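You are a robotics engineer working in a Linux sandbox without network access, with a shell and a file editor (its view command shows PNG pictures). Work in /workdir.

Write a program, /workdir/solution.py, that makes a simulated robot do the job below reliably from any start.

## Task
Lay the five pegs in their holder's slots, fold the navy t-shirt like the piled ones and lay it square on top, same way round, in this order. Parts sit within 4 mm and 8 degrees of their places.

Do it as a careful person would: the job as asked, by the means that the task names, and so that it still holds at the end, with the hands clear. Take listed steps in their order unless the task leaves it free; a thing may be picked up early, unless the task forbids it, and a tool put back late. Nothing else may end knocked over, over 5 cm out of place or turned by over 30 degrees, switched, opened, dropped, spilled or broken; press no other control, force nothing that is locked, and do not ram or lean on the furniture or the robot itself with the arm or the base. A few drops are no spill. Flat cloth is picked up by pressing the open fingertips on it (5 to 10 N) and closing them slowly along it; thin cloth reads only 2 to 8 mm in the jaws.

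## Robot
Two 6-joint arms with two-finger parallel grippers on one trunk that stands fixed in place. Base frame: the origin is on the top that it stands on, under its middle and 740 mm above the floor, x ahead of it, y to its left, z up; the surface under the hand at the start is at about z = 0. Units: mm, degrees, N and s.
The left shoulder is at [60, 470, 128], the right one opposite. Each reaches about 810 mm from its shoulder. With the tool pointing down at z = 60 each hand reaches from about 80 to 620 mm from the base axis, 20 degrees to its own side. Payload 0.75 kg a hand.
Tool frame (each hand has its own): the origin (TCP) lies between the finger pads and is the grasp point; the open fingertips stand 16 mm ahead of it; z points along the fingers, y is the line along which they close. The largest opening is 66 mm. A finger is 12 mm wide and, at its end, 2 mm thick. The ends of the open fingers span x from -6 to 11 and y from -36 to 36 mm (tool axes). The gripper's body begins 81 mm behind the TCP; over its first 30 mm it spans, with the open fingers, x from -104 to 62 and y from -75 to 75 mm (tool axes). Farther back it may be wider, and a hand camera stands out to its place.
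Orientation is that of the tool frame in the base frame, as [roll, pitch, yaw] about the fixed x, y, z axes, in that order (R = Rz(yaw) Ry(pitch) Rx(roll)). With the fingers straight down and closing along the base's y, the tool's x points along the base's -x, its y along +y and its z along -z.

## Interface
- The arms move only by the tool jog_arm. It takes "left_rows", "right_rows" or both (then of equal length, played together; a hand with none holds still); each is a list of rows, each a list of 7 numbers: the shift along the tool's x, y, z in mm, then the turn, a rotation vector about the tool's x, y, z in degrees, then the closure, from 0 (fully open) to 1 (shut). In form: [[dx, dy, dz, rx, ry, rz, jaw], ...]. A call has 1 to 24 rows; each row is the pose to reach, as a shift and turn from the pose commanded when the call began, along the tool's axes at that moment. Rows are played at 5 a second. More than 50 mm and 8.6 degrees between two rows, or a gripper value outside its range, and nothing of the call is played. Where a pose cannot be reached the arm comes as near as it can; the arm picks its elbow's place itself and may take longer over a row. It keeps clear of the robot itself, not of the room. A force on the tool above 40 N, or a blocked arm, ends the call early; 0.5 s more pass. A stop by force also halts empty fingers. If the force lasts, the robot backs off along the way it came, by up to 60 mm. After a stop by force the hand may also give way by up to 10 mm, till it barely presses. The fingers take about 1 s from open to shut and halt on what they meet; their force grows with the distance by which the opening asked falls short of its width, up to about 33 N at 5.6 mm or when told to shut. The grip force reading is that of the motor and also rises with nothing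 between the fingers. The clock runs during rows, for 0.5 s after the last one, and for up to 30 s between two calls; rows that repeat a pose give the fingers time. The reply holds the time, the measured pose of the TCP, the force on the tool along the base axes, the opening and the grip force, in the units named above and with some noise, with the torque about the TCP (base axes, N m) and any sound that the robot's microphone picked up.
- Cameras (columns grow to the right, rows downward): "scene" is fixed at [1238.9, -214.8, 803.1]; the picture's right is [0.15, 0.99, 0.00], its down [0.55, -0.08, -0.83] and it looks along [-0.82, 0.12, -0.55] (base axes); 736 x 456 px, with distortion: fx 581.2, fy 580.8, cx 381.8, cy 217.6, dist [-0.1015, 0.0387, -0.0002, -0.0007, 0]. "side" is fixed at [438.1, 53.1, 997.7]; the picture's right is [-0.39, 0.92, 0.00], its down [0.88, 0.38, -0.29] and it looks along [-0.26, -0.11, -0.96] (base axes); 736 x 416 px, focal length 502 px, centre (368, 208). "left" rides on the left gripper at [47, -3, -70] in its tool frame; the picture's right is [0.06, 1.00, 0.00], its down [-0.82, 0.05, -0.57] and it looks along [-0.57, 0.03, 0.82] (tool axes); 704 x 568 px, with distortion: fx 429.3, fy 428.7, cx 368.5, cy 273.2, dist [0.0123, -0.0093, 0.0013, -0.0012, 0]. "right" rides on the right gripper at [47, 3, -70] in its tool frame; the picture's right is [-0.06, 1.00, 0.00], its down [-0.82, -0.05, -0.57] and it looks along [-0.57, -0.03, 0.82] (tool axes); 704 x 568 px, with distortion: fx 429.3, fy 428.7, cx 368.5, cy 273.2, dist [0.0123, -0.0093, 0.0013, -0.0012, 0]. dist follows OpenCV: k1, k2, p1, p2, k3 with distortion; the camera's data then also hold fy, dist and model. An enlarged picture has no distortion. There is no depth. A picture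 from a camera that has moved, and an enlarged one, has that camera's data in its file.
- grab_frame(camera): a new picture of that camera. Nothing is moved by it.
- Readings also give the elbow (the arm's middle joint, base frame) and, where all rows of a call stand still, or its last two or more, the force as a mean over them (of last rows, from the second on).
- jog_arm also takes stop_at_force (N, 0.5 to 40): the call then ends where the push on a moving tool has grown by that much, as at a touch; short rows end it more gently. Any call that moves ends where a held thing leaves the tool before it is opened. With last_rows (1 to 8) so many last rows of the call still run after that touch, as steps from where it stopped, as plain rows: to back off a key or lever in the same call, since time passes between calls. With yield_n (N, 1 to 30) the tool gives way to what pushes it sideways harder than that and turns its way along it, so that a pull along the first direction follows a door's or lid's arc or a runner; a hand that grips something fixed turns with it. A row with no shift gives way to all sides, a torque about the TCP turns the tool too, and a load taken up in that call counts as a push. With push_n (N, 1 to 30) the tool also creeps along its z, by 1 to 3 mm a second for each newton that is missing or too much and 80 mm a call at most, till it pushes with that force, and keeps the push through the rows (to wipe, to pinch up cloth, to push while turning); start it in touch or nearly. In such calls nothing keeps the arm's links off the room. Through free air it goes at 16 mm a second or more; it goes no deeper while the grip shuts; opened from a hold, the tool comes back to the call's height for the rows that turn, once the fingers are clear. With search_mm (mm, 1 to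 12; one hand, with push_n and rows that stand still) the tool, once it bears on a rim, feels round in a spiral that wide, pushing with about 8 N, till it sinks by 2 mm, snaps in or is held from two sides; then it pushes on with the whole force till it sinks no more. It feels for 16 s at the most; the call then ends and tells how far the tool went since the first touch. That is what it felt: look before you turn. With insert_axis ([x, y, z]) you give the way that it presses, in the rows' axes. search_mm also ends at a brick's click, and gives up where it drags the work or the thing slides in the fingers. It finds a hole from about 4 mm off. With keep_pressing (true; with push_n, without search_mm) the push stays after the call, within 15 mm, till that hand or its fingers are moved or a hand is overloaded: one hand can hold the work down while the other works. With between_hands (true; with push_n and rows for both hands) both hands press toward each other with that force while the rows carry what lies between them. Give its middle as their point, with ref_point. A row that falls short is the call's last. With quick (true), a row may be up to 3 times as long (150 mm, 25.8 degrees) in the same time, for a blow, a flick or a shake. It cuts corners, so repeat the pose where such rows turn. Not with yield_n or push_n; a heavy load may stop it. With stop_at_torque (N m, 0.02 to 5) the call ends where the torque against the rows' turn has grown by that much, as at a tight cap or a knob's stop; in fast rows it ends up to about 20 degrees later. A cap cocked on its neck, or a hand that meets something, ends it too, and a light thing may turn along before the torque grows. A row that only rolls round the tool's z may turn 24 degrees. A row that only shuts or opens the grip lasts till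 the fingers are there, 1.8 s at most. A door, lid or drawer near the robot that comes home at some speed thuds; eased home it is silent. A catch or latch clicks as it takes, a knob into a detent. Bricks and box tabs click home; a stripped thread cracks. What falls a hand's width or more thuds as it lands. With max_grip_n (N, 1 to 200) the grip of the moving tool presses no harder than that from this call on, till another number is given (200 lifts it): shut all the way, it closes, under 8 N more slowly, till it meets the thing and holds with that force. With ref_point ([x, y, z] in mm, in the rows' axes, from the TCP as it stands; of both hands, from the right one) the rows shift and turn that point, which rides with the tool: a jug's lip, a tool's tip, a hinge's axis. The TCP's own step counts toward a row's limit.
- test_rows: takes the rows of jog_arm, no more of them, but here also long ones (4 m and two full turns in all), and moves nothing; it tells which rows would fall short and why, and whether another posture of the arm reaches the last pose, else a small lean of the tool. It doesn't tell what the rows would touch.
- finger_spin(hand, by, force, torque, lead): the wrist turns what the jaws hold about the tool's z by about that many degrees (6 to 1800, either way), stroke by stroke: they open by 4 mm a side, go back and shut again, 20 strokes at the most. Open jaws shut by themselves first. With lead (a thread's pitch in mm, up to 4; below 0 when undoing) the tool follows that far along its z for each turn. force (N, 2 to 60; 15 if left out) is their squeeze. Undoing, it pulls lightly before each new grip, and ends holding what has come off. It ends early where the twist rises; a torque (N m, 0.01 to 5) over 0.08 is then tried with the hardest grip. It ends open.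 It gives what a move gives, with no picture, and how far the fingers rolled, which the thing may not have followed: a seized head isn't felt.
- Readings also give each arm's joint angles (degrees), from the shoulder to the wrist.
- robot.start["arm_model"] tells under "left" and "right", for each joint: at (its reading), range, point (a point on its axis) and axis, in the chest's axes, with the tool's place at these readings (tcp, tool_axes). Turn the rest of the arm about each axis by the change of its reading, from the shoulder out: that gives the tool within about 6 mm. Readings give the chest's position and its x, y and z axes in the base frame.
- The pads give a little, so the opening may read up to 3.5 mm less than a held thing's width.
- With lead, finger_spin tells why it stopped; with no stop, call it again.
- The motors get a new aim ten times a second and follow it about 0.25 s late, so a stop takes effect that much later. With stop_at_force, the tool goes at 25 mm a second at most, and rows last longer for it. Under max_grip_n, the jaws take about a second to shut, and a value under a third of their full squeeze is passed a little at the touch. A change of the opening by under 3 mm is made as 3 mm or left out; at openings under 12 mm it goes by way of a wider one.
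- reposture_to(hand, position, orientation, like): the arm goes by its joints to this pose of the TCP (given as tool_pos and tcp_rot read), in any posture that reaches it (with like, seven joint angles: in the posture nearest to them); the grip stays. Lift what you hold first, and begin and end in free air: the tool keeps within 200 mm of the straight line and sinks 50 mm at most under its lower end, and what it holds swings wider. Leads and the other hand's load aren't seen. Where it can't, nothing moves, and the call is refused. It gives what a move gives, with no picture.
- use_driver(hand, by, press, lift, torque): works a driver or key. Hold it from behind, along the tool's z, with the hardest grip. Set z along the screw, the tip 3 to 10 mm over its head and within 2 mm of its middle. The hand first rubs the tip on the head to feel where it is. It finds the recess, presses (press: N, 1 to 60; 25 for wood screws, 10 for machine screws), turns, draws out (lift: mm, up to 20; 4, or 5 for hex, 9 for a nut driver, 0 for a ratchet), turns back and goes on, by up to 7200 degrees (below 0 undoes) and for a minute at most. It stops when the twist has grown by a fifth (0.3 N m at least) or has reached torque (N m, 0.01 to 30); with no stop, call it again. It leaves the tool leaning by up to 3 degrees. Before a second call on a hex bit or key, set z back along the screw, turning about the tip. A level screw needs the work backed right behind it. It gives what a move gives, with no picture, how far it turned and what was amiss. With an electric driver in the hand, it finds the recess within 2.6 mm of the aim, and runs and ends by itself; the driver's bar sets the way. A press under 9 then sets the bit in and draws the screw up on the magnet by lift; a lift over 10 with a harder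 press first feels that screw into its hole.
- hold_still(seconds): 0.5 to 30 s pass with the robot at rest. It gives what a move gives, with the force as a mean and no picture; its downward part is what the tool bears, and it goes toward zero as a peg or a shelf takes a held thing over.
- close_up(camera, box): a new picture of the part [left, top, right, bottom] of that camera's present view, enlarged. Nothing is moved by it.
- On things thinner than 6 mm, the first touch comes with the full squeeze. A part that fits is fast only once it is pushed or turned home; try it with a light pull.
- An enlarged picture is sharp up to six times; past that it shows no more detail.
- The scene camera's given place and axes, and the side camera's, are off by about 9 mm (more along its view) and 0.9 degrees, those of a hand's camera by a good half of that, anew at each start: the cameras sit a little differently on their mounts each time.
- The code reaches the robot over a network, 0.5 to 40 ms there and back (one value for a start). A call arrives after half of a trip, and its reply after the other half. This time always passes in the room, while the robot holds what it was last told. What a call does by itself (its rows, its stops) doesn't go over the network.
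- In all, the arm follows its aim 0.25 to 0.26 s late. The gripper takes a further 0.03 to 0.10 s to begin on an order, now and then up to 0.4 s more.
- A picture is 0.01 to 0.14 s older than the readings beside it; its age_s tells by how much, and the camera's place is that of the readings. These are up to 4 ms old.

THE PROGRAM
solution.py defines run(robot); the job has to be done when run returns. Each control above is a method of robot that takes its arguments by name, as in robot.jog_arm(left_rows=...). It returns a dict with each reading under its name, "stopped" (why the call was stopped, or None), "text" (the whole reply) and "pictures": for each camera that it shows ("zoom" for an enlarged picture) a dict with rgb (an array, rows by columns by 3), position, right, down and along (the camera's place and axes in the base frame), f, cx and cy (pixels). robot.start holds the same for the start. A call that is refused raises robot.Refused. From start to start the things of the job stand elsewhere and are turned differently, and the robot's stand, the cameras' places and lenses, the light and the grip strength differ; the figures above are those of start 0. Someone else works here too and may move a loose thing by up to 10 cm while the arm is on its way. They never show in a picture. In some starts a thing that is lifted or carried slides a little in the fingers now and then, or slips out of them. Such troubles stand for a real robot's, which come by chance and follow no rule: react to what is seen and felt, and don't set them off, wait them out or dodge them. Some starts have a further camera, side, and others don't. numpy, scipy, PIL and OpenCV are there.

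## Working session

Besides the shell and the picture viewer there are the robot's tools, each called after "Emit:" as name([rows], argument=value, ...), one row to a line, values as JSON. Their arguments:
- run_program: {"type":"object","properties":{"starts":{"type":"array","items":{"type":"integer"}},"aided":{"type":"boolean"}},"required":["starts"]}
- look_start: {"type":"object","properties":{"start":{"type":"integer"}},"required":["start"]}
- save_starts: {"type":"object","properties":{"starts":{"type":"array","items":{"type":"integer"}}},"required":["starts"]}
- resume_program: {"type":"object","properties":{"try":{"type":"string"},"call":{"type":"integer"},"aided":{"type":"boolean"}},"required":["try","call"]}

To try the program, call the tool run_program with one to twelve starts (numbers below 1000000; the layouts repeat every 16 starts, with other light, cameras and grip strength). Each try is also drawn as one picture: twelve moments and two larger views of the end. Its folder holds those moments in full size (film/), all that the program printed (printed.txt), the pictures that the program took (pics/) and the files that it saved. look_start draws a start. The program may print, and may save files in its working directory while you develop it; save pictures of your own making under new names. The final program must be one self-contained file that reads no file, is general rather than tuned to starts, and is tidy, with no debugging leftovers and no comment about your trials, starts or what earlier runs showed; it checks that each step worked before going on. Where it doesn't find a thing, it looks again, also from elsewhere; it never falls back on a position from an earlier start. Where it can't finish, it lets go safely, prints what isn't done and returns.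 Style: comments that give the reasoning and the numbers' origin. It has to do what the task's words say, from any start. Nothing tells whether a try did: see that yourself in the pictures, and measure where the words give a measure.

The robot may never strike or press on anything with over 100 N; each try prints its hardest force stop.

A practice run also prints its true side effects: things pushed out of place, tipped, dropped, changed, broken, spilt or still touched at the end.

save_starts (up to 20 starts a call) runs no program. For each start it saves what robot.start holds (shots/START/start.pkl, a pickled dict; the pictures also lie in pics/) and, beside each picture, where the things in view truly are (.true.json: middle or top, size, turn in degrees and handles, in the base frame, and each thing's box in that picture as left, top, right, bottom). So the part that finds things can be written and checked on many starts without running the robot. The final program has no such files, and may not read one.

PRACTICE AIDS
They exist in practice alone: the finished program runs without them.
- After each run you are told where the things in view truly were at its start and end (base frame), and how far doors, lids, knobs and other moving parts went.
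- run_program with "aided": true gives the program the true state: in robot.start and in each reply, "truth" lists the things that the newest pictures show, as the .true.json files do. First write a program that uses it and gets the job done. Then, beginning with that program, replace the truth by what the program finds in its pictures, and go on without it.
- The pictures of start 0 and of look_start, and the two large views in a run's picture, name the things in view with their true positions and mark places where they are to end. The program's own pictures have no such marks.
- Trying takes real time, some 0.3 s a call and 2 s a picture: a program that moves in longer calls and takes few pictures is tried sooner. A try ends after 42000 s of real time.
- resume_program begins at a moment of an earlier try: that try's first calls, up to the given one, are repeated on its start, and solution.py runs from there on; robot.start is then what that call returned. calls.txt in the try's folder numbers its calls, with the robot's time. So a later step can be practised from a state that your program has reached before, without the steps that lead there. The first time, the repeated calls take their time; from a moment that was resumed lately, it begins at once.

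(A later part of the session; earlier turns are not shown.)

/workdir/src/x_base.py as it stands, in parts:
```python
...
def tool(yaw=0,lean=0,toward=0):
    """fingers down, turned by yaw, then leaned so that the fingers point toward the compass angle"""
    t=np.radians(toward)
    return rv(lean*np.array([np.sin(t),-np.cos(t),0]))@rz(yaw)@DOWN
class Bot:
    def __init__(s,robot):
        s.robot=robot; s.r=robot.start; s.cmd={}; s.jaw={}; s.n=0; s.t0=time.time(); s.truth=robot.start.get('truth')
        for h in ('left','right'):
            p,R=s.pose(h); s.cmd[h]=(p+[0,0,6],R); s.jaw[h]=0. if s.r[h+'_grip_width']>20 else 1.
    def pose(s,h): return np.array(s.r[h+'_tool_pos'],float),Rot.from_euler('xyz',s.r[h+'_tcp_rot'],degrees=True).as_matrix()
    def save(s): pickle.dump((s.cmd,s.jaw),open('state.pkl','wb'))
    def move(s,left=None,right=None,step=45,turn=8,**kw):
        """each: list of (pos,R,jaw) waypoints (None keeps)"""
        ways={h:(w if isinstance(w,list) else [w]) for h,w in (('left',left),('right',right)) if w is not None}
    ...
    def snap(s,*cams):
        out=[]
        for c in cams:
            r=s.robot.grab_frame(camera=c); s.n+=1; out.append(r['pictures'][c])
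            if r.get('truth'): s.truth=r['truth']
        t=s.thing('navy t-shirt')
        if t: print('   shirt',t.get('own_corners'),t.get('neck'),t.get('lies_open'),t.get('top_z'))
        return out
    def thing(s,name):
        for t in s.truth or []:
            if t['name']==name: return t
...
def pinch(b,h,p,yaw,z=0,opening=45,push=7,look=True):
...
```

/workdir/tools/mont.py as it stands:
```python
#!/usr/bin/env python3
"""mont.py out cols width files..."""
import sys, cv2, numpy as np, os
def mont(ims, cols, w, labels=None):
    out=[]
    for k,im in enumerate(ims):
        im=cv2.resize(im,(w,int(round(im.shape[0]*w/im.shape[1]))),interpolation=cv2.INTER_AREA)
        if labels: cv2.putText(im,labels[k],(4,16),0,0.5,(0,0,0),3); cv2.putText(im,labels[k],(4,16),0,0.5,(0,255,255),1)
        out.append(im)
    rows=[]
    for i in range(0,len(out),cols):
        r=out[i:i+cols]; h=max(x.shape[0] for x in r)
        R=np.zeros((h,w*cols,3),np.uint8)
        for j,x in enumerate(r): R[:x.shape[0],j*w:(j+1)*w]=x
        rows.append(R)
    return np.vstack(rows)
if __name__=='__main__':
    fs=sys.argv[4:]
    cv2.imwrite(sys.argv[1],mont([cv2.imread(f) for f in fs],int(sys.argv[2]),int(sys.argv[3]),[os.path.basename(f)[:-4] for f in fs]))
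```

Emit:
run_program(starts=[13,0,7,10], aided=true)

```text
start 13: the program ran to its end; ended at 21 s after 12 calls; force stops 0; side effects: ft tee is still touched; picture: runs/004_start13/film.png
truly, at the start (base frame, mm): peg holder middle [410.0, -444.0, 8.0], turned -91.0 degrees; line peg middle [470.0, -299.0, 8.0], turned -68.0 degrees; line peg middle [342.0, -141.0, 8.0], turned -179.0 degrees; line peg middle [146.0, -336.0, 8.0], turned -119.0 degrees; line peg middle [267.0, -189.0, 8.0], turned -172.0 degrees; line peg middle [309.0, -278.0, 8.0], turned 62.0 degrees; navy t-shirt middle [318.0, 49.0, 26.0], its own corners (two of the hem, then the upper outer ends) [[368.0, 82.0, 6.0], [351.0, 31.0, 2.0], [302.0, 80.0, 1.0], [346.0, -94.0, 7.0]], the middle of its top edge [286.0, 4.0, 2.0], 20% lying open; piled t-shirt middle [351.0, 345.0, 31.0], turned 104.0 degrees; piled t-shirt middle [337.0, 344.0, 10.0], turned 101.0 degrees
truly, at the end (base frame, mm): peg holder middle [410.0, -444.0, 8.0], turned -91.0 degrees; line peg middle [470.0, -299.0, 8.0], turned -68.0 degrees; line peg middle [342.0, -141.0, 8.0], turned -179.0 degrees; line peg middle [146.0, -336.0, 8.0], turned -119.0 degrees; line peg middle [267.0, -189.0, 8.0], turned -172.0 degrees; line peg middle [309.0, -278.0, 8.0], turned 62.0 degrees; navy t-shirt middle [341.0, -83.0, 430.0], its own corners (two of the hem, then the upper outer ends) [[331.0, -66.0, 338.0], [361.0, -109.0, 179.0], [299.0, -49.0, 225.0], [331.0, -107.0, 683.0]], the middle of its top edge [285.0, -139.0, 470.0], 14% lying open; piled t-shirt middle [351.0, 345.0, 31.0], turned 104.0 degrees; piled t-shirt middle [337.0, 344.0, 10.0], turned 101.0 degrees
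#1 t=3.2 w=2 l p=[330.8 350.2 270.8] err=[ 0.8  0.2 -9.2] rot=[ 0.4  0.5 -0.1] F=[ 3.3 -0.7  0. ] w=65.9 g=0.0
#1 t=3.2 w=2 r p=[342.2 -73.9 190.8] err=[ 0.4 -1.5 -9.2] rot=[-0.6 -0.  -0.7] F=[-2.8 -4.5 -1.6] w=65.9 g=0.1
   shirt [[368.0, 82.0, 6.0], [351.0, 31.0, 2.0], [302.0, 80.0, 1.0], [346.0, -94.0, 7.0]] [286.0, 4.0, 2.0] 0.2 80.0
#3 t=4.7 w=6 r p=[344.8 -70.7  27.6] err=[ 3.   1.7 -4.4] rot=[-0.5 -0.3 -0.2] F=[-0.5  1.3  2.3] w=45.0 g=0.0
#4 t=5.6 w=15 r p=[343.8 -72.1  18.8] err=[5.1 2.  0.4] rot=[-0.1 -0.6 -0.1] F=[-0.9  1.1 10.7] w=44.6 g=0.0
   shirt [[368.0, 82.0, 6.0], [351.0, 31.0, 2.0], [302.0, 80.0, 1.0], [346.0, -95.0, 6.0]] [286.0, 4.0, 2.0] 0.21 80.0
#6 t=14.2 w=202 r p=[344.9 -73.2  18.7] err=[ 0.  0. -4.] rot=[ 0.3 -1.  -0.3] F=[0.8 2.  6.7] w=2.5 g=31.4
   shirt [[368.0, 81.0, 6.0], [351.0, 31.0, 2.0], [302.0, 80.0, 1.0], [350.0, -94.0, 19.0]] [285.0, 4.0, 2.0] 0.2 80.0
#9 t=20.7 w=413 l p=[299.6 301.  245.3] err=[-0.4  1.  -4.7] rot=[ 0.6 -0.5  0.2] F=[0.  0.9 2.1] w=65.9 g=0.0
#9 t=20.7 w=413 r p=[ 321.1 -115.   703.3] err=[ -8.9   5.  -16.7] rot=[-1.5  0.3  0. ] F=[-2.3 -3.1 -4.4] w=2.5 g=30.9
   shirt [[331.0, -66.0, 338.0], [361.0, -109.0, 179.0], [299.0, -49.0, 225.0], [331.0, -107.0, 683.0]] [285.0, -139.0, 470.0] 0.14 718.0

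start 0: the program ran to its end; ended at 16 s after 12 calls; force stops 0; side effects: ft tee is still touched; picture: runs/004_start0/film.png
truly, at the start (base frame, mm): peg holder middle [325.0, -342.0, 8.0], turned -177.0 degrees; line peg middle [430.0, 59.0, 8.0], turned 112.0 degrees; line peg middle [368.0, -62.0, 8.0], turned 111.0 degrees; line peg middle [438.0, -167.0, 8.0], turned -122.0 degrees; line peg middle [212.0, 54.0, 8.0], turned -133.0 degrees; line peg middle [240.0, -16.0, 8.0], turned 10.0 degrees; navy t-shirt middle [371.0, 252.0, 26.0], its own corners (two of the hem, then the upper outer ends) [[427.0, 272.0, 6.0], [398.0, 227.0, 2.0], [363.0, 286.0, 1.0], [363.0, 106.0, 7.0]], the middle of its top edge [329.0, 216.0, 2.0], 20% lying open
truly, at the end (base frame, mm): peg holder middle [325.0, -342.0, 8.0], turned -177.0 degrees; line peg middle [430.0, 59.0, 8.0], turned 112.0 degrees; line peg middle [368.0, -62.0, 8.0], turned 111.0 degrees; line peg middle [438.0, -167.0, 8.0], turned -122.0 degrees; line peg middle [212.0, 54.0, 8.0], turned -133.0 degrees; line peg middle [240.0, -16.0, 8.0], turned 10.0 degrees; navy t-shirt middle [343.0, 109.0, 412.0], its own corners (two of the hem, then the upper outer ends) [[343.0, 135.0, 325.0], [357.0, 81.0, 163.0], [307.0, 123.0, 204.0], [324.0, 131.0, 722.0]], the middle of its top edge [337.0, 30.0, 464.0], 13% lying open
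#1 t=3.0 w=2 l p=[363.7 126.3 191.4] err=[-0.5 -1.7 -8.6] rot=[0.2 0.2 0.3] F=[ 4.4 -4.9  2.1] w=66.1 g=0.1
#1 t=3.0 w=2 r p=[ 331.9 -347.9  273.1] err=[ 1.9  2.1 -6.9] rot=[ 0.3  0.5 -0.1] F=[2.7 2.2 2.1] w=66.1 g=0.1
   shirt [[427.0, 272.0, 6.0], [398.0, 227.0, 2.0], [363.0, 286.0, 1.0], [363.0, 106.0, 7.0]] [329.0, 216.0, 2.0] 0.2 80.0
#3 t=4.6 w=4 l p=[365.2 125.8  33.5] err=[ 1.  -2.2  1.5] rot=[-0.5 -0.4  0. ] F=[ 0.  -0.8  2.3] w=45.5 g=0.0
#4 t=5.5 w=10 l p=[365.6 125.9  17.7] err=[ 2.4 -4.2  5.2] rot=[-0.8 -0.7 -0.1] F=[-0.3 -0.1  9. ] w=45.1 g=0.1
   shirt [[427.0, 272.0, 6.0], [398.0, 227.0, 2.0], [363.0, 286.0, 1.0], [364.0, 106.0, 5.0]] [329.0, 216.0, 2.0] 0.2 80.0
#6 t=9.1 w=89 l p=[369.5 127.6  17.8] err=[ 0.  0. -4.] rot=[-1.2 -1.   0.1] F=[ 2.3 -1.1  6.7] w=3.1 g=32.9
   shirt [[427.0, 272.0, 6.0], [398.0, 227.0, 2.0], [363.0, 286.0, 1.0], [368.0, 108.0, 20.0]] [329.0, 216.0, 2.0] 0.2 80.0
#9 t=15.7 w=246 l p=[323.2 124.6 703.9] err=[ -6.8   4.6 -16.1] rot=[0.9 0.6 0.1] F=[-2.5  2.9 -6. ] w=3.1 g=33.2
#9 t=15.7 w=246 r p=[ 298.5 -299.5  246.8] err=[-1.5  0.5 -3.2] rot=[ 0.5 -0.4 -0. ] F=[0.7 0.2 1.6] w=66.1 g=0.0
   shirt [[343.0, 136.0, 325.0], [356.0, 81.0, 163.0], [306.0, 124.0, 204.0], [324.0, 131.0, 722.0]] [337.0, 30.0, 463.0] 0.13 725.0

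start 7: the program ran to its end; ended at 17 s after 12 calls; force stops 0; side effects: ft tee is still touched; picture: runs/004_start7/film.png
truly, at the start (base frame, mm): peg holder middle [289.0, -337.0, 8.0], turned 85.0 degrees; line peg middle [304.0, -9.0, 8.0], turned 173.0 degrees; line peg middle [426.0, -42.0, 8.0], turned 137.0 degrees; line peg middle [165.0, -25.0, 8.0], turned -169.0 degrees; line peg middle [497.0, 52.0, 8.0], turned 84.0 degrees; line peg middle [389.0, -223.0, 8.0], turned -65.0 degrees; navy t-shirt middle [309.0, 256.0, 26.0], its own corners (two of the hem, then the upper outer ends) [[366.0, 273.0, 6.0], [335.0, 230.0, 2.0], [303.0, 291.0, 1.0], [295.0, 111.0, 7.0]], the middle of its top edge [265.0, 222.0, 2.0], 20% lying open
truly, at the end (base frame, mm): peg holder middle [289.0, -337.0, 8.0], turned 85.0 degrees; line peg middle [304.0, -9.0, 8.0], turned 173.0 degrees; line peg middle [426.0, -42.0, 8.0], turned 137.0 degrees; line peg middle [165.0, -25.0, 8.0], turned -169.0 degrees; line peg middle [497.0, 52.0, 8.0], turned 84.0 degrees; line peg middle [389.0, -223.0, 8.0], turned -65.0 degrees; navy t-shirt middle [332.0, 115.0, 414.0], its own corners (two of the hem, then the upper outer ends) [[327.0, 120.0, 324.0], [353.0, 106.0, 164.0], [303.0, 116.0, 206.0], [317.0, 132.0, 729.0]], the middle of its top edge [350.0, 31.0, 468.0], 12% lying open
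#1 t=3.0 w=2 l p=[296.4 130.2 191.4] err=[-0.7 -2.7 -8.6] rot=[0.4 0.2 0.1] F=[ 3.9 -5.2  2.3] w=65.9 g=0.0
#1 t=3.0 w=2 r p=[ 331.  -348.1  273. ] err=[ 1.   1.9 -7. ] rot=[0.1 0.3 0.1] F=[4.3 1.6 2.3] w=65.9 g=0.0
   shirt [[366.0, 273.0, 6.0], [335.0, 230.0, 2.0], [303.0, 291.0, 1.0], [295.0, 111.0, 7.0]] [265.0, 222.0, 2.0] 0.2 80.0
#3 t=4.5 w=4 l p=[297.2 129.6  32.4] err=[ 0.1 -3.3  0.4] rot=[-0.6 -0.3 -0.1] F=[ 0.4 -0.5  1.8] w=45.6 g=0.1
#4 t=5.5 w=11 l p=[297.4 129.5  18.2] err=[ 0.4 -6.7  4.6] rot=[-1.1 -0.6 -0.2] F=[-0.5 -1.2 12.3] w=45.1 g=0.0
   shirt [[366.0, 273.0, 6.0], [335.0, 230.0, 2.0], [303.0, 291.0, 1.0], [296.0, 110.0, 5.0]] [265.0, 222.0, 2.0] 0.2 80.0
#6 t=10.2 w=108 l p=[301.9 131.1  18.2] err=[ 0.  0. -4.] rot=[-1.5 -1.1  0.1] F=[ 2.2 -2.   8.8] w=3.0 g=30.8
   shirt [[366.0, 273.0, 6.0], [335.0, 230.0, 2.0], [303.0, 291.0, 1.0], [297.0, 111.0, 15.0]] [265.0, 222.0, 2.0] 0.2 80.0
#9 t=16.9 w=269 l p=[323.2 128.4 704. ] err=[ -6.8   8.4 -16. ] rot=[ 0.4  0.6 -0.2] F=[-1.6  3.9 -6.2] w=3.0 g=30.8
#9 t=16.9 w=269 r p=[ 299.6 -299.7  246.7] err=[-0.4  0.3 -3.3] rot=[ 0.3 -0.5  0. ] F=[0.8 0.1 0.8] w=65.9 g=0.1
   shirt [[327.0, 121.0, 324.0], [353.0, 106.0, 164.0], [303.0, 117.0, 206.0], [317.0, 132.0, 729.0]] [350.0, 31.0, 468.0] 0.12 730.0

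start 10: the program ran to its end; ended at 15 s after 12 calls; force stops 0; side effects: ft tee is still touched; picture: runs/004_start10/film.png
truly, at the start (base frame, mm): peg holder middle [342.0, -311.0, 8.0], turned -73.0 degrees; line peg middle [424.0, 0.0, 8.0], turned 163.0 degrees; line peg middle [276.0, 25.0, 8.0], turned 81.0 degrees; line peg middle [312.0, -83.0, 8.0], turned 47.0 degrees; line peg middle [507.0, -131.0, 8.0], turned 138.0 degrees; line peg middle [460.0, 128.0, 8.0], turned 84.0 degrees; navy t-shirt middle [294.0, 239.0, 26.0], its own corners (two of the hem, then the upper outer ends) [[349.0, 263.0, 6.0], [323.0, 216.0, 2.0], [284.0, 272.0, 1.0], [299.0, 93.0, 7.0]], the middle of its top edge [255.0, 199.0, 2.0], 20% lying open
truly, at the end (base frame, mm): peg holder middle [342.0, -311.0, 8.0], turned -73.0 degrees; line peg middle [424.0, 0.0, 8.0], turned 163.0 degrees; line peg middle [276.0, 25.0, 8.0], turned 81.0 degrees; line peg middle [312.0, -83.0, 8.0], turned 47.0 degrees; line peg middle [507.0, -131.0, 8.0], turned 138.0 degrees; line peg middle [460.0, 128.0, 8.0], turned 84.0 degrees; navy t-shirt middle [349.0, 103.0, 411.0], its own corners (two of the hem, then the upper outer ends) [[355.0, 94.0, 321.0], [350.0, 87.0, 161.0], [338.0, 117.0, 202.0], [331.0, 127.0, 718.0]], the middle of its top edge [287.0, 58.0, 463.0], 11% lying open
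#1 t=2.8 w=2 l p=[298.6 113.3 190.7] err=[ 0.4 -1.7 -9.3] rot=[0.4 0.3 0.3] F=[ 3.2 -5.4  0.8] w=66.0 g=0.0
#1 t=2.8 w=2 r p=[ 331.5 -347.7  271.3] err=[ 1.5  2.3 -8.7] rot=[0.2 0.  0.1] F=[1.9 1.6 1.3] w=66.0 g=0.1
   shirt [[349.0, 263.0, 6.0], [323.0, 216.0, 2.0], [284.0, 272.0, 1.0], [299.0, 93.0, 7.0]] [255.0, 199.0, 2.0] 0.2 80.0
#3 t=4.3 w=8 l p=[299.1 112.2  31.7] err=[ 0.9 -2.8 -0.3] rot=[-0.6 -0.4  0. ] F=[ 0.  -0.1  0.8] w=44.6 g=0.0
#4 t=5.2 w=18 l p=[299.5 111.8  19.1] err=[ 2.1 -6.   4.8] rot=[-1.  -0.8 -0.1] F=[-0.6  0.4 11.6] w=44.4 g=0.1
   shirt [[349.0, 263.0, 6.0], [323.0, 216.0, 2.0], [284.0, 272.0, 1.0], [300.0, 92.0, 5.0]] [255.0, 199.0, 2.0] 0.2 80.0
#6 t=8.6 w=96 l p=[303.3 113.8  19.3] err=[ 0.  0. -4.] rot=[-1.1 -0.9  0.3] F=[ 1.6 -1.1  8.8] w=3.7 g=33.1
   shirt [[349.0, 263.0, 5.0], [323.0, 216.0, 2.0], [284.0, 272.0, 1.0], [306.0, 95.0, 20.0]] [255.0, 199.0, 2.0] 0.19 80.0
#9 t=15.0 w=292 l p=[325.  125.3 704.1] err=[ -5.    5.3 -15.9] rot=[0.7 0.6 0.3] F=[-1.8  2.3 -5.9] w=3.7 g=33.3
#9 t=15.0 w=292 r p=[ 300.  -299.6  246. ] err=[ 0.   0.4 -4. ] rot=[ 0.4 -0.6  0.1] F=[-0.3  0.8  1.4] w=66.0 g=0.0
   shirt [[355.0, 94.0, 321.0], [350.0, 87.0, 161.0], [338.0, 117.0, 202.0], [331.0, 127.0, 718.0]] [287.0, 58.0, 463.0] 0.11 718.0
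```

```bash
cd /workdir; ls runs; for d in runs/00[4-7]*; do ls $d/pics/*.png | xargs -n1 basename | tr '\n' ' '; echo; done
```

```text
002_start13
003_start13
004_start0
004_start10
004_start13
004_start7
000_left.png 000_right.png 000_scene.png 000_side.png 002_left.png 006_left.png 008_left.png 012_scene.png 013_right.png 014_side.png 
000_left.png 000_right.png 000_scene.png 000_side.png 002_left.png 006_left.png 008_left.png 012_scene.png 013_right.png 014_side.png 
000_left.png 000_right.png 000_scene.png 000_side.png 002_right.png 006_right.png 009_right.png 013_scene.png 014_left.png 015_side.png 
000_left.png 000_right.png 000_scene.png 000_side.png 002_left.png 006_left.png 008_left.png 012_scene.png 013_right.png 014_side.png 
```

```bash
cd /workdir
tools/mont.py v/a.png 3 560 runs/004_start0/pics/{002_left,006_left,008_left,012_scene,013_right}.png runs/004_start7/pics/013_right.png runs/004_start10/pics/{012_scene,013_right}.png runs/004_start13/pics/014_left.png
```

```text
(no output)
```

View /workdir/v/a.png

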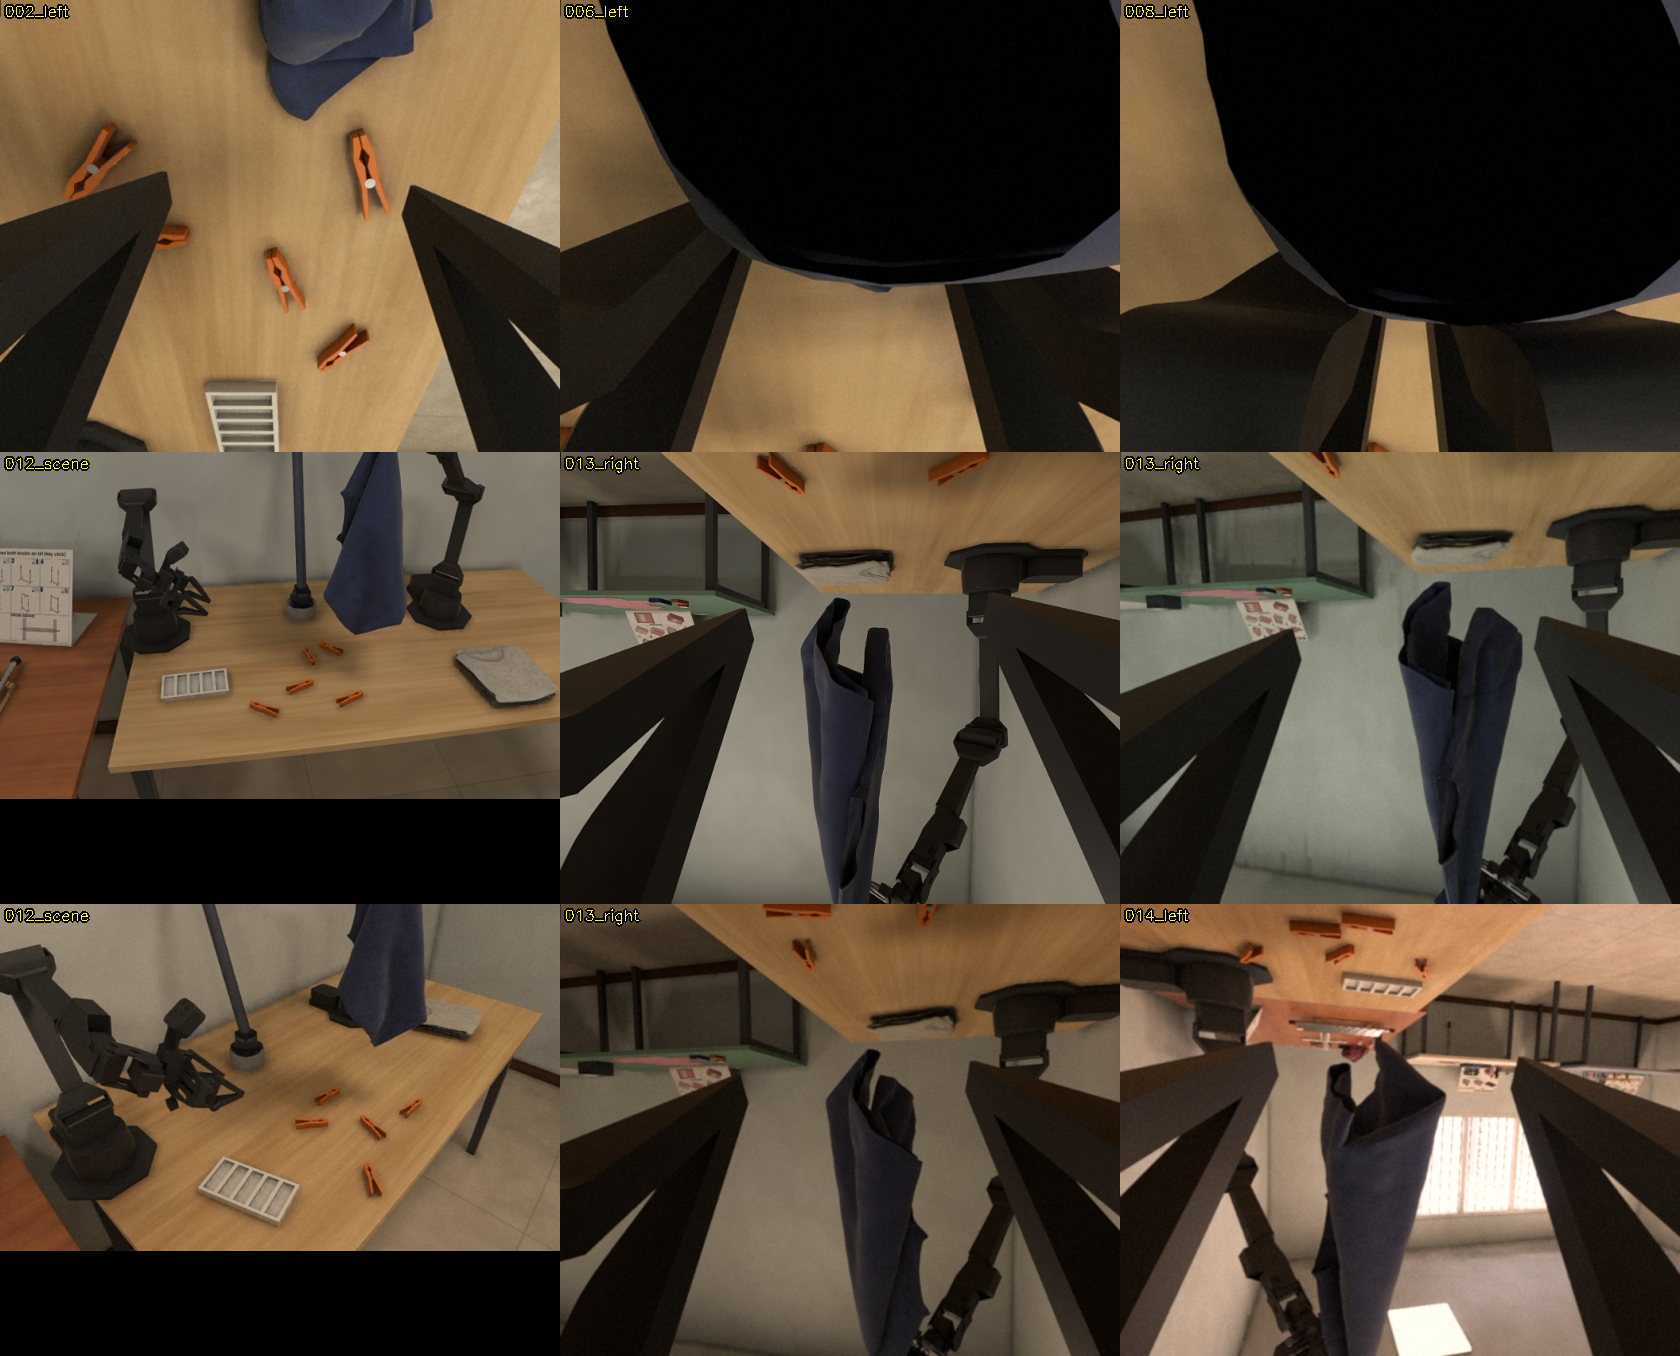

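```bash
cd /workdir; cat runs/004_start0/calls.txt | tr '\n' ';'; python3 - <<'EOF'
s=open('src/x_base.py').read()
s=s.replace("class Bot:","LOG=open('log.txt','w',buffering=1)\ndef print(*a): LOG.write(' '.join(map(str,a))+'\\n')\nclass Bot:")
s=s.replace("    def save(s): pickle.dump((s.cmd,s.jaw),open('state.pkl','wb'))","""    def save(s): pickle.dump((s.cmd,s.jaw),open('state.pkl','wb'))
    def load(s,run): s.cmd,s.jaw=pickle.load(open(f'/workdir/runs/{run}/state.pkl','rb'))
    def corners(s): return np.array(s.thing('navy t-shirt')['own_corners']+[s.thing('navy t-shirt')['neck']])""")
open('src/x_base.py','w').write(s)
EOF
cat > exp/e3.py <<'EOF'
def run(robot):
    b=Bot(robot); b.load('004_start0'); b.snap('scene')
    H=b.corners()[1]; g=H+[0,0,16]
    R=tool(90,85,90)
    b.move(right=[(g+[0,-90,4],R),(g+[0,8,4],R)])
    b.snap('right')
    b.move(right=(None,None,1.))
    b.snap('right')
    b.move(left=[([350,230,600],tool(-60,80,-60)),([400,360,400],tool(-70,40,-70))],right=[([370,-50,220],tool(90,70,90)),([400,-160,400],tool(70,40,70))])
    b.snap('scene','side')
    b.move(left=[([450,360,330],None),([250,360,100],tool(-70,20,-70))],right=[([450,-160,330],None),([250,-160,100],tool(70,20,70))])
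    b.snap('scene','side')
    b.move(left=([170,300,100],tool(-70,10,-70)),right=([150,-200,60],None))
    b.move(right=[(None,None,0.),([200,-250,200],None)])
    b.snap('scene','side')
    b.save()
EOF
cat src/x_base.py exp/e3.py > solution.py
```

```text
1 3.0 s jog_arm;2 3.0 s grab_frame;3 4.6 s jog_arm;4 5.5 s jog_arm;5 5.5 s grab_frame;6 9.1 s jog_arm;7 9.1 s grab_frame;8 13.8 s jog_arm;9 15.7 s jog_arm;10 15.8 s grab_frame;11 15.8 s grab_frame;12 15.8 s grab_frame;
```

Emit:
resume_program(try="004_start0", call=9, aided=true)

```text
start 0: the program ran to its end; ended at 29 s after 15 calls; force stops 0; side effects: ft tee is still touched; picture: runs/005_start0/film.png
truly, at the start (base frame, mm): peg holder middle [325.0, -342.0, 8.0], turned -177.0 degrees; line peg middle [430.0, 59.0, 8.0], turned 112.0 degrees; line peg middle [368.0, -62.0, 8.0], turned 111.0 degrees; line peg middle [438.0, -167.0, 8.0], turned -122.0 degrees; line peg middle [212.0, 54.0, 8.0], turned -133.0 degrees; line peg middle [240.0, -16.0, 8.0], turned 10.0 degrees; navy t-shirt middle [371.0, 252.0, 26.0], its own corners (two of the hem, then the upper outer ends) [[427.0, 272.0, 6.0], [398.0, 227.0, 2.0], [363.0, 286.0, 1.0], [363.0, 106.0, 7.0]], the middle of its top edge [329.0, 216.0, 2.0], 20% lying open
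truly, at the end (base frame, mm): peg holder middle [325.0, -342.0, 8.0], turned -177.0 degrees; line peg middle [430.0, 59.0, 8.0], turned 112.0 degrees; line peg middle [368.0, -62.0, 8.0], turned 111.0 degrees; line peg middle [438.0, -167.0, 8.0], turned -122.0 degrees; line peg middle [212.0, 54.0, 8.0], turned -133.0 degrees; line peg middle [240.0, -16.0, 8.0], turned 10.0 degrees; navy t-shirt middle [335.0, 335.0, 38.0], its own corners (two of the hem, then the upper outer ends) [[365.0, 347.0, 13.0], [393.0, 221.0, 2.0], [320.0, 307.0, 1.0], [172.0, 289.0, 91.0]], the middle of its top edge [377.0, 310.0, 45.0], 22% lying open; piled t-shirt middle [412.0, 508.0, 31.0], turned 94.0 degrees; piled t-shirt middle [399.0, 513.0, 10.0], turned 91.0 degrees
```

```bash
cd /workdir; d=$(ls -d runs/* | tail -1); echo $d; cat $d/log.txt; rm -f v/a.png; tools/mont.py v/a.png 3 560 $(ls $d/pics/*.png | grep -v /000_)
```

```text
runs/005_start0
   shirt [[343.0, 140.0, 325.0], [356.0, 82.0, 162.0], [307.0, 128.0, 204.0], [324.0, 131.0, 722.0]] [336.0, 32.0, 462.0] 0.13 724.0
#2 t=18.3 w=42 r p=[352.7  88.1 176.9] err=[-3.3 -1.9 -5.1] rot=[-0.6 -0.3  0.1] F=[-3.  -3.6  0.4] w=66.1 g=0.0
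   shirt [[326.0, 130.0, 326.0], [368.0, 123.0, 164.0], [306.0, 104.0, 205.0], [323.0, 132.0, 724.0]] [364.0, 31.0, 466.0] 0.12 727.0
#4 t=19.9 w=66 r p=[354.1  88.8 176.8] err=[-1.9 -1.2 -5.2] rot=[-0.7 -0.2 -0.1] F=[-2.6 -3.7  0.1] w=0.0 g=24.2
   shirt [[329.0, 130.0, 326.0], [381.0, 82.0, 163.0], [303.0, 102.0, 206.0], [323.0, 132.0, 724.0]] [367.0, 30.0, 467.0] 0.13 727.0
#6 t=22.7 w=104 l p=[395.2 366.1 389.5] err=[ -4.8   6.1 -10.5] rot=[-1.2 -0.4  0.2] F=[ 0.7 -0.7  2. ] w=3.1 g=33.4
#6 t=22.7 w=104 r p=[ 398.5 -161.   393.9] err=[-1.5 -1.  -6.1] rot=[0.6 0.4 0.5] F=[-2.8 -1.9 -3.9] w=0.0 g=23.9
   shirt [[366.0, 350.0, 14.0], [393.0, 221.0, 2.0], [320.0, 307.0, 1.0], [400.0, 350.0, 402.0]] [422.0, 319.0, 134.0] 0.15 402.0
#9 t=25.1 w=144 l p=[247.4 360.   91.1] err=[-2.6  0.  -8.9] rot=[-0.8 -0.3  0. ] F=[ 2.7 -0.7  0. ] w=3.1 g=33.0
#9 t=25.1 w=144 r p=[ 251.1 -158.2   99.4] err=[ 1.1  1.8 -0.6] rot=[ 0.5 -0.4 -0.1] F=[-0.1  0.3  0.7] w=0.0 g=24.2
   shirt [[366.0, 348.0, 13.0], [393.0, 221.0, 2.0], [320.0, 307.0, 1.0], [254.0, 341.0, 99.0]] [433.0, 345.0, 41.0] 0.2 108.0
#12 t=26.4 w=176 l p=[162.1 307.3  85.8] err=[ -7.9   7.3 -14.2] rot=[-0.4 -0.1 -0.1] F=[-0.9  1.6 -1.9] w=3.1 g=33.0
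#12 t=26.4 w=176 r p=[ 154.8 -198.5   54.5] err=[ 4.8  1.5 -5.5] rot=[-0.2 -0.2 -0.2] F=[ 0.8  1.9 -0.3] w=0.0 g=23.7
#13 t=28.7 w=228 r p=[ 197.8 -250.2  188.4] err=[ -2.2  -0.2 -11.6] rot=[-0.2  0.2  0.2] F=[-0.4  0.2 -1.6] w=66.1 g=0.1
   shirt [[365.0, 347.0, 13.0], [393.0, 221.0, 2.0], [320.0, 307.0, 1.0], [172.0, 289.0, 91.0]] [377.0, 310.0, 45.0] 0.22 92.0
```

View /workdir/v/a.png

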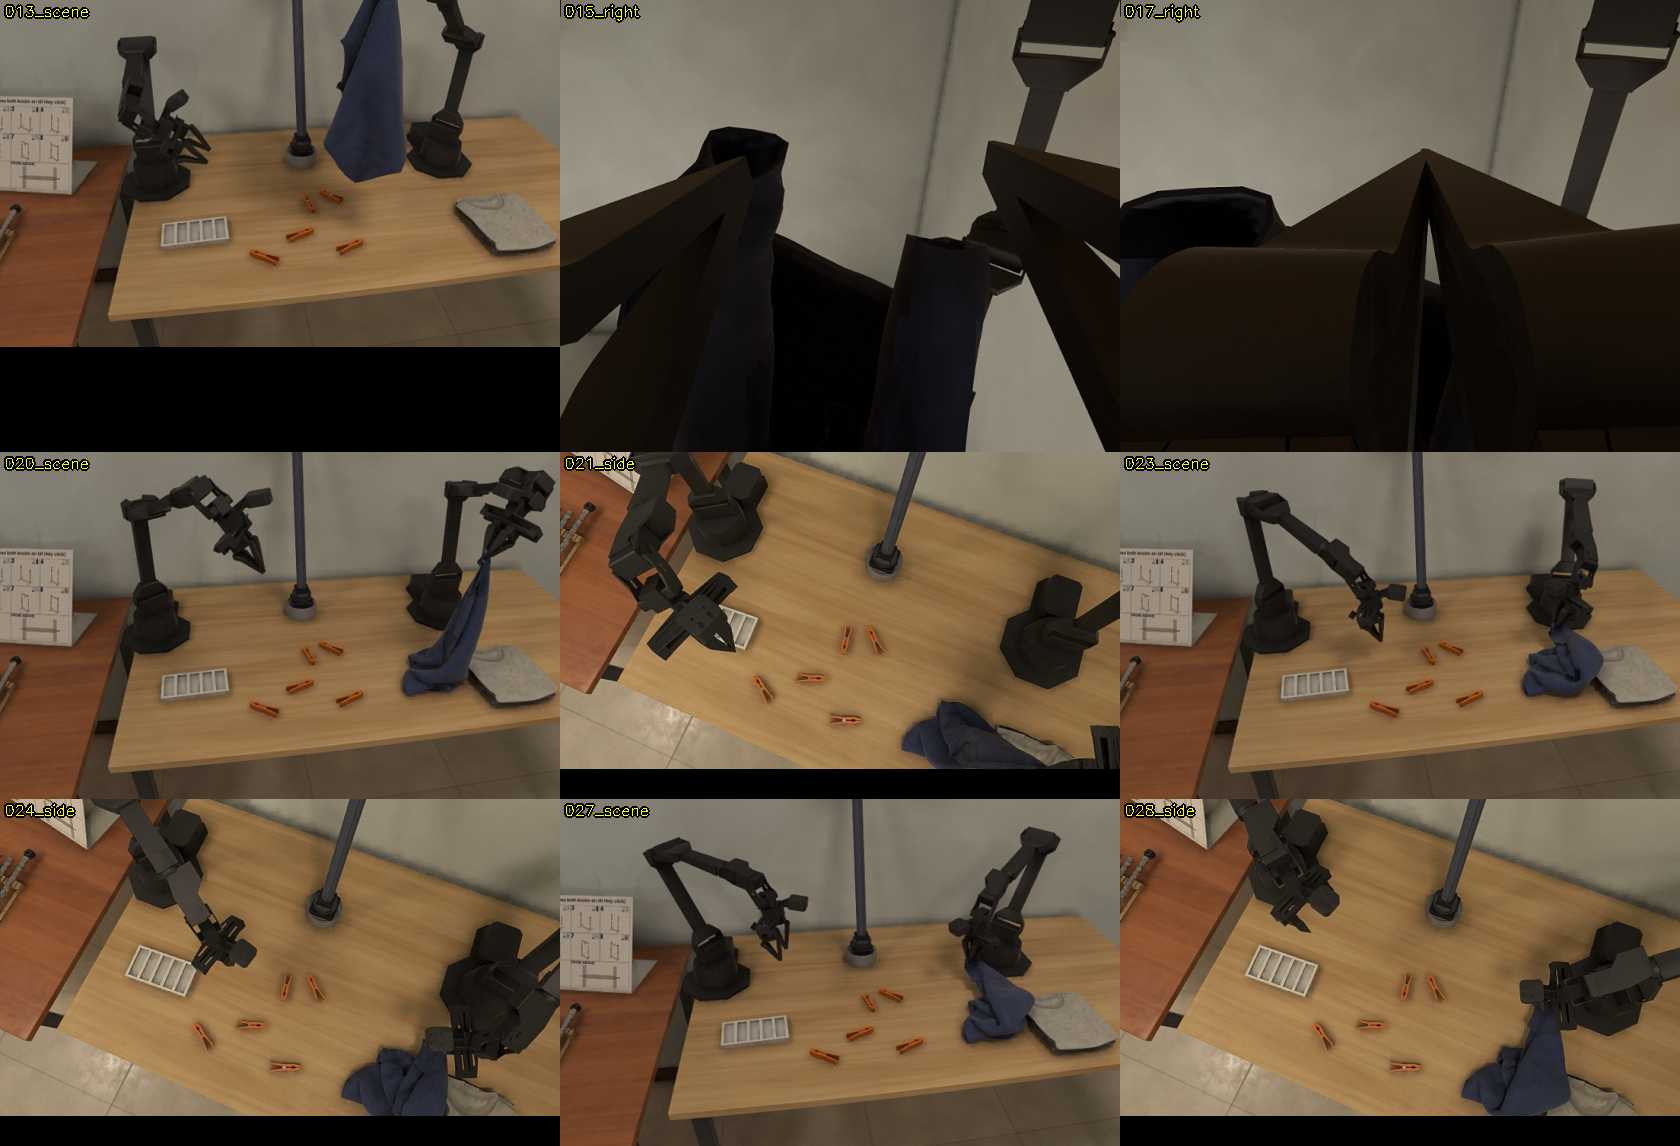

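```bash
cd /workdir; cat > exp/e3.py <<'EOF'
def run(robot):
    b=Bot(robot); b.load('004_start0'); b.snap('scene')
    H=b.corners()[1]; g=H+[0,0,18]
    R=tool(90,90,90)
    b.move(right=[(g+[0,-120,-40],R),(g+[0,6,-40],R)])
    b.snap('right')
    H=b.corners()[1]
    b.move(left=(b.cmd['left'][0]+[0,0,-50],None,None,2))
    b.snap('right')
    b.move(right=(None,None,1.))
    b.snap('right')
    if b.r['right_grip_width']<.5: return
    b.move(left=[([350,230,570],tool(-60,80,-60)),([400,340,400],tool(-70,40,-70))],right=[([370,-50,220],tool(90,70,90)),([400,-180,400],tool(70,40,70))])
    b.snap('scene','side')
    b.move(left=[([450,340,330],None),([250,340,100],tool(-70,20,-70))],right=[([450,-180,330],None),([250,-180,100],tool(70,20,70))])
    b.snap('scene','side')
    b.save()
EOF
cat src/x_base.py exp/e3.py > solution.py
cat > tools/last.sh <<'EOF'
#!/bin/bash
# log and montage of the newest run
cd /workdir; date; d=${1:-$(ls -d runs/* | tail -1)}; echo $d; cut -c1-170 $d/log.txt; rm -f v/a.png; tools/mont.py v/a.png ${COLS:-3} ${W:-520} $(ls $d/pics/*.png | grep -v /000_ | grep -E "${PAT:-.}")
EOF
chmod +x tools/last.sh
```

```text
(no output)
```

Emit:
resume_program(try="004_start0", call=9, aided=true)

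```text
start 0: the program ran to its end; ended at 21 s after 7 calls; force stops 0; side effects: ft tee is still touched; picture: runs/006_start0/film.png
truly, at the start (base frame, mm): peg holder middle [325.0, -342.0, 8.0], turned -177.0 degrees; line peg middle [430.0, 59.0, 8.0], turned 112.0 degrees; line peg middle [368.0, -62.0, 8.0], turned 111.0 degrees; line peg middle [438.0, -167.0, 8.0], turned -122.0 degrees; line peg middle [212.0, 54.0, 8.0], turned -133.0 degrees; line peg middle [240.0, -16.0, 8.0], turned 10.0 degrees; navy t-shirt middle [371.0, 252.0, 26.0], its own corners (two of the hem, then the upper outer ends) [[427.0, 272.0, 6.0], [398.0, 227.0, 2.0], [363.0, 286.0, 1.0], [363.0, 106.0, 7.0]], the middle of its top edge [329.0, 216.0, 2.0], 20% lying open
truly, at the end (base frame, mm): peg holder middle [325.0, -342.0, 8.0], turned -177.0 degrees; line peg middle [430.0, 59.0, 8.0], turned 112.0 degrees; line peg middle [368.0, -62.0, 8.0], turned 111.0 degrees; line peg middle [438.0, -167.0, 8.0], turned -122.0 degrees; line peg middle [212.0, 54.0, 8.0], turned -133.0 degrees; line peg middle [240.0, -16.0, 8.0], turned 10.0 degrees; navy t-shirt middle [344.0, 102.0, 364.0], its own corners (two of the hem, then the upper outer ends) [[331.0, 123.0, 276.0], [343.0, 84.0, 153.0], [309.0, 97.0, 155.0], [327.0, 126.0, 673.0]], the middle of its top edge [367.0, 24.0, 417.0], 12% lying open; piled t-shirt middle [412.0, 508.0, 31.0], turned 94.0 degrees; piled t-shirt middle [399.0, 513.0, 10.0], turned 91.0 degrees
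```

```bash
/workdir/tools/last.sh
```

```text
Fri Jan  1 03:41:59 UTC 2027
runs/006_start0
   shirt [[343.0, 140.0, 325.0], [356.0, 82.0, 162.0], [307.0, 128.0, 204.0], [324.0, 131.0, 722.0]] [336.0, 32.0, 462.0] 0.13 724.0
#2 t=18.3 w=36 r p=[352.3  86.6 136.3] err=[-3.7 -1.4 -3.7] rot=[-0.5 -0.4  0.4] F=[-2.7 -3.4  1. ] w=66.1 g=0.0
   shirt [[330.0, 132.0, 326.0], [374.0, 85.0, 163.0], [304.0, 108.0, 205.0], [323.0, 131.0, 724.0]] [360.0, 30.0, 466.0] 0.13 727.0
#4 t=19.3 w=48 l p=[326.8 120.3 657.3] err=[ -3.2   0.3 -12.7] rot=[ 0.5  0.5 -0.1] F=[ 2.1 -2.8  4.3] w=3.1 g=33.2
   shirt [[334.0, 124.0, 276.0], [375.0, 86.0, 158.0], [314.0, 96.0, 155.0], [327.0, 126.0, 674.0]] [373.0, 26.0, 417.0] 0.13 677.0
#6 t=20.9 w=66 r p=[353.8  87.7 135.9] err=[-2.2 -0.3 -4.1] rot=[-0.5 -0.1  0.2] F=[-3.2 -3.7  1.4] w=0.0 g=24.2
   shirt [[331.0, 123.0, 276.0], [343.0, 84.0, 153.0], [309.0, 97.0, 155.0], [327.0, 126.0, 673.0]] [367.0, 24.0, 417.0] 0.12 677.0
```

View /workdir/v/a.png

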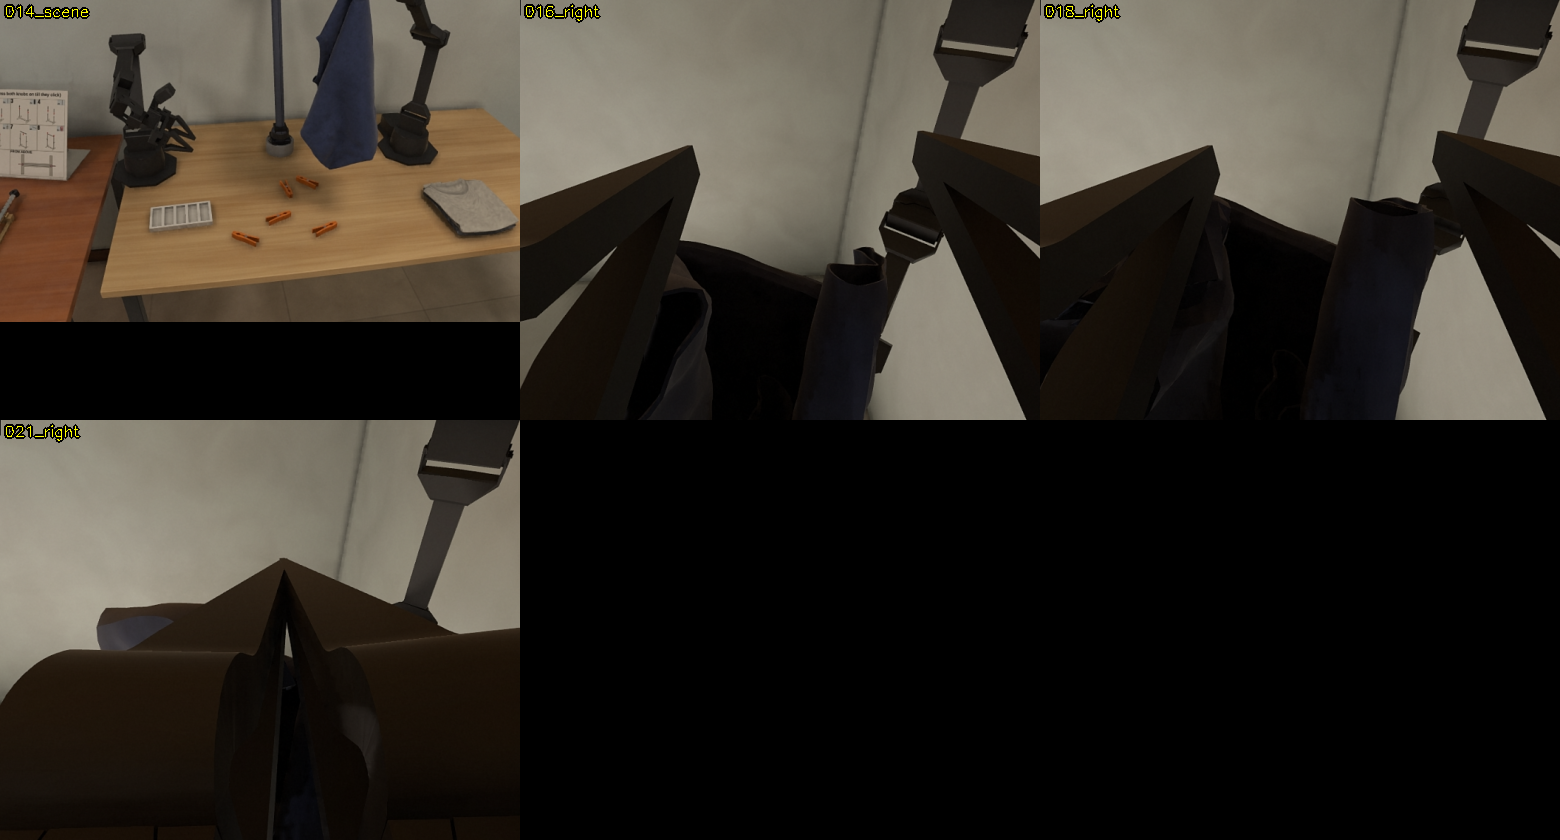

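```bash
cd /workdir
cat > exp/e3.py <<'EOF'
def run(robot):
    b=Bot(robot); b.load('004_start0'); b.snap('scene')
    P=[[300,-90,590],[300,-20,480],[300,180,300],[300,400,160]]
    b.move(left=[(p,tool(-65,l,-65)) for p,l in zip(P,(110,90,60,40))],right=([300,-330,250],tool(60,10,60)))
    b.snap('scene','side','right')
    H=b.corners()[1]; d=np.array([300,400])-H[:2]; d=d/np.linalg.norm(d)
    pinch(b,'right',H[:2]+20*d,np.degrees(np.arctan2(d[1],d[0])),look=False,opening=50)
    b.snap('right')
    if b.r['right_grip_width']<.5: return
    b.move(left=[([350,400,300],None),([400,370,400],tool(-70,40,-70))],right=[([350,-100,200],tool(80,20,80)),([400,-140,400],tool(70,40,70))])
    b.snap('scene','side')
    b.move(left=[([450,370,330],None),([250,370,100],tool(-70,20,-70))],right=[([450,-140,330],None),([250,-140,100],tool(70,20,70))])
    b.snap('scene','side')
    b.save()
EOF
cat src/x_base.py exp/e3.py > solution.py
```

```text
(no output)
```

Emit:
resume_program(try="004_start0", call=9, aided=true)

```text
start 0: the program ran to its end; ended at 34 s after 16 calls; force stops 0; side effects: ft tee is still touched; picture: runs/007_start0/film.png
truly, at the start (base frame, mm): peg holder middle [325.0, -342.0, 8.0], turned -177.0 degrees; line peg middle [430.0, 59.0, 8.0], turned 112.0 degrees; line peg middle [368.0, -62.0, 8.0], turned 111.0 degrees; line peg middle [438.0, -167.0, 8.0], turned -122.0 degrees; line peg middle [212.0, 54.0, 8.0], turned -133.0 degrees; line peg middle [240.0, -16.0, 8.0], turned 10.0 degrees; navy t-shirt middle [371.0, 252.0, 26.0], its own corners (two of the hem, then the upper outer ends) [[427.0, 272.0, 6.0], [398.0, 227.0, 2.0], [363.0, 286.0, 1.0], [363.0, 106.0, 7.0]], the middle of its top edge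 [329.0, 216.0, 2.0], 20% lying open
truly, at the end (base frame, mm): peg holder middle [325.0, -342.0, 8.0], turned -177.0 degrees; line peg middle [432.0, 60.0, 8.0], turned 109.0 degrees; line peg middle [333.0, -64.0, 8.0], turned 12.0 degrees; line peg middle [438.0, -167.0, 8.0], turned -122.0 degrees; line peg middle [201.0, 64.0, 8.0], turned -118.0 degrees; line peg middle [240.0, -16.0, 8.0], turned 10.0 degrees; navy t-shirt middle [285.0, 138.0, 32.0], its own corners (two of the hem, then the upper outer ends) [[287.0, 53.0, 2.0], [247.0, -147.0, 107.0], [366.0, 13.0, 1.0], [255.0, 349.0, 101.0]], the middle of its top edge [386.0, 282.0, 4.0], 43% lying open; piled t-shirt middle [412.0, 508.0, 31.0], turned 94.0 degrees; piled t-shirt middle [399.0, 513.0, 10.0], turned 91.0 degrees
```

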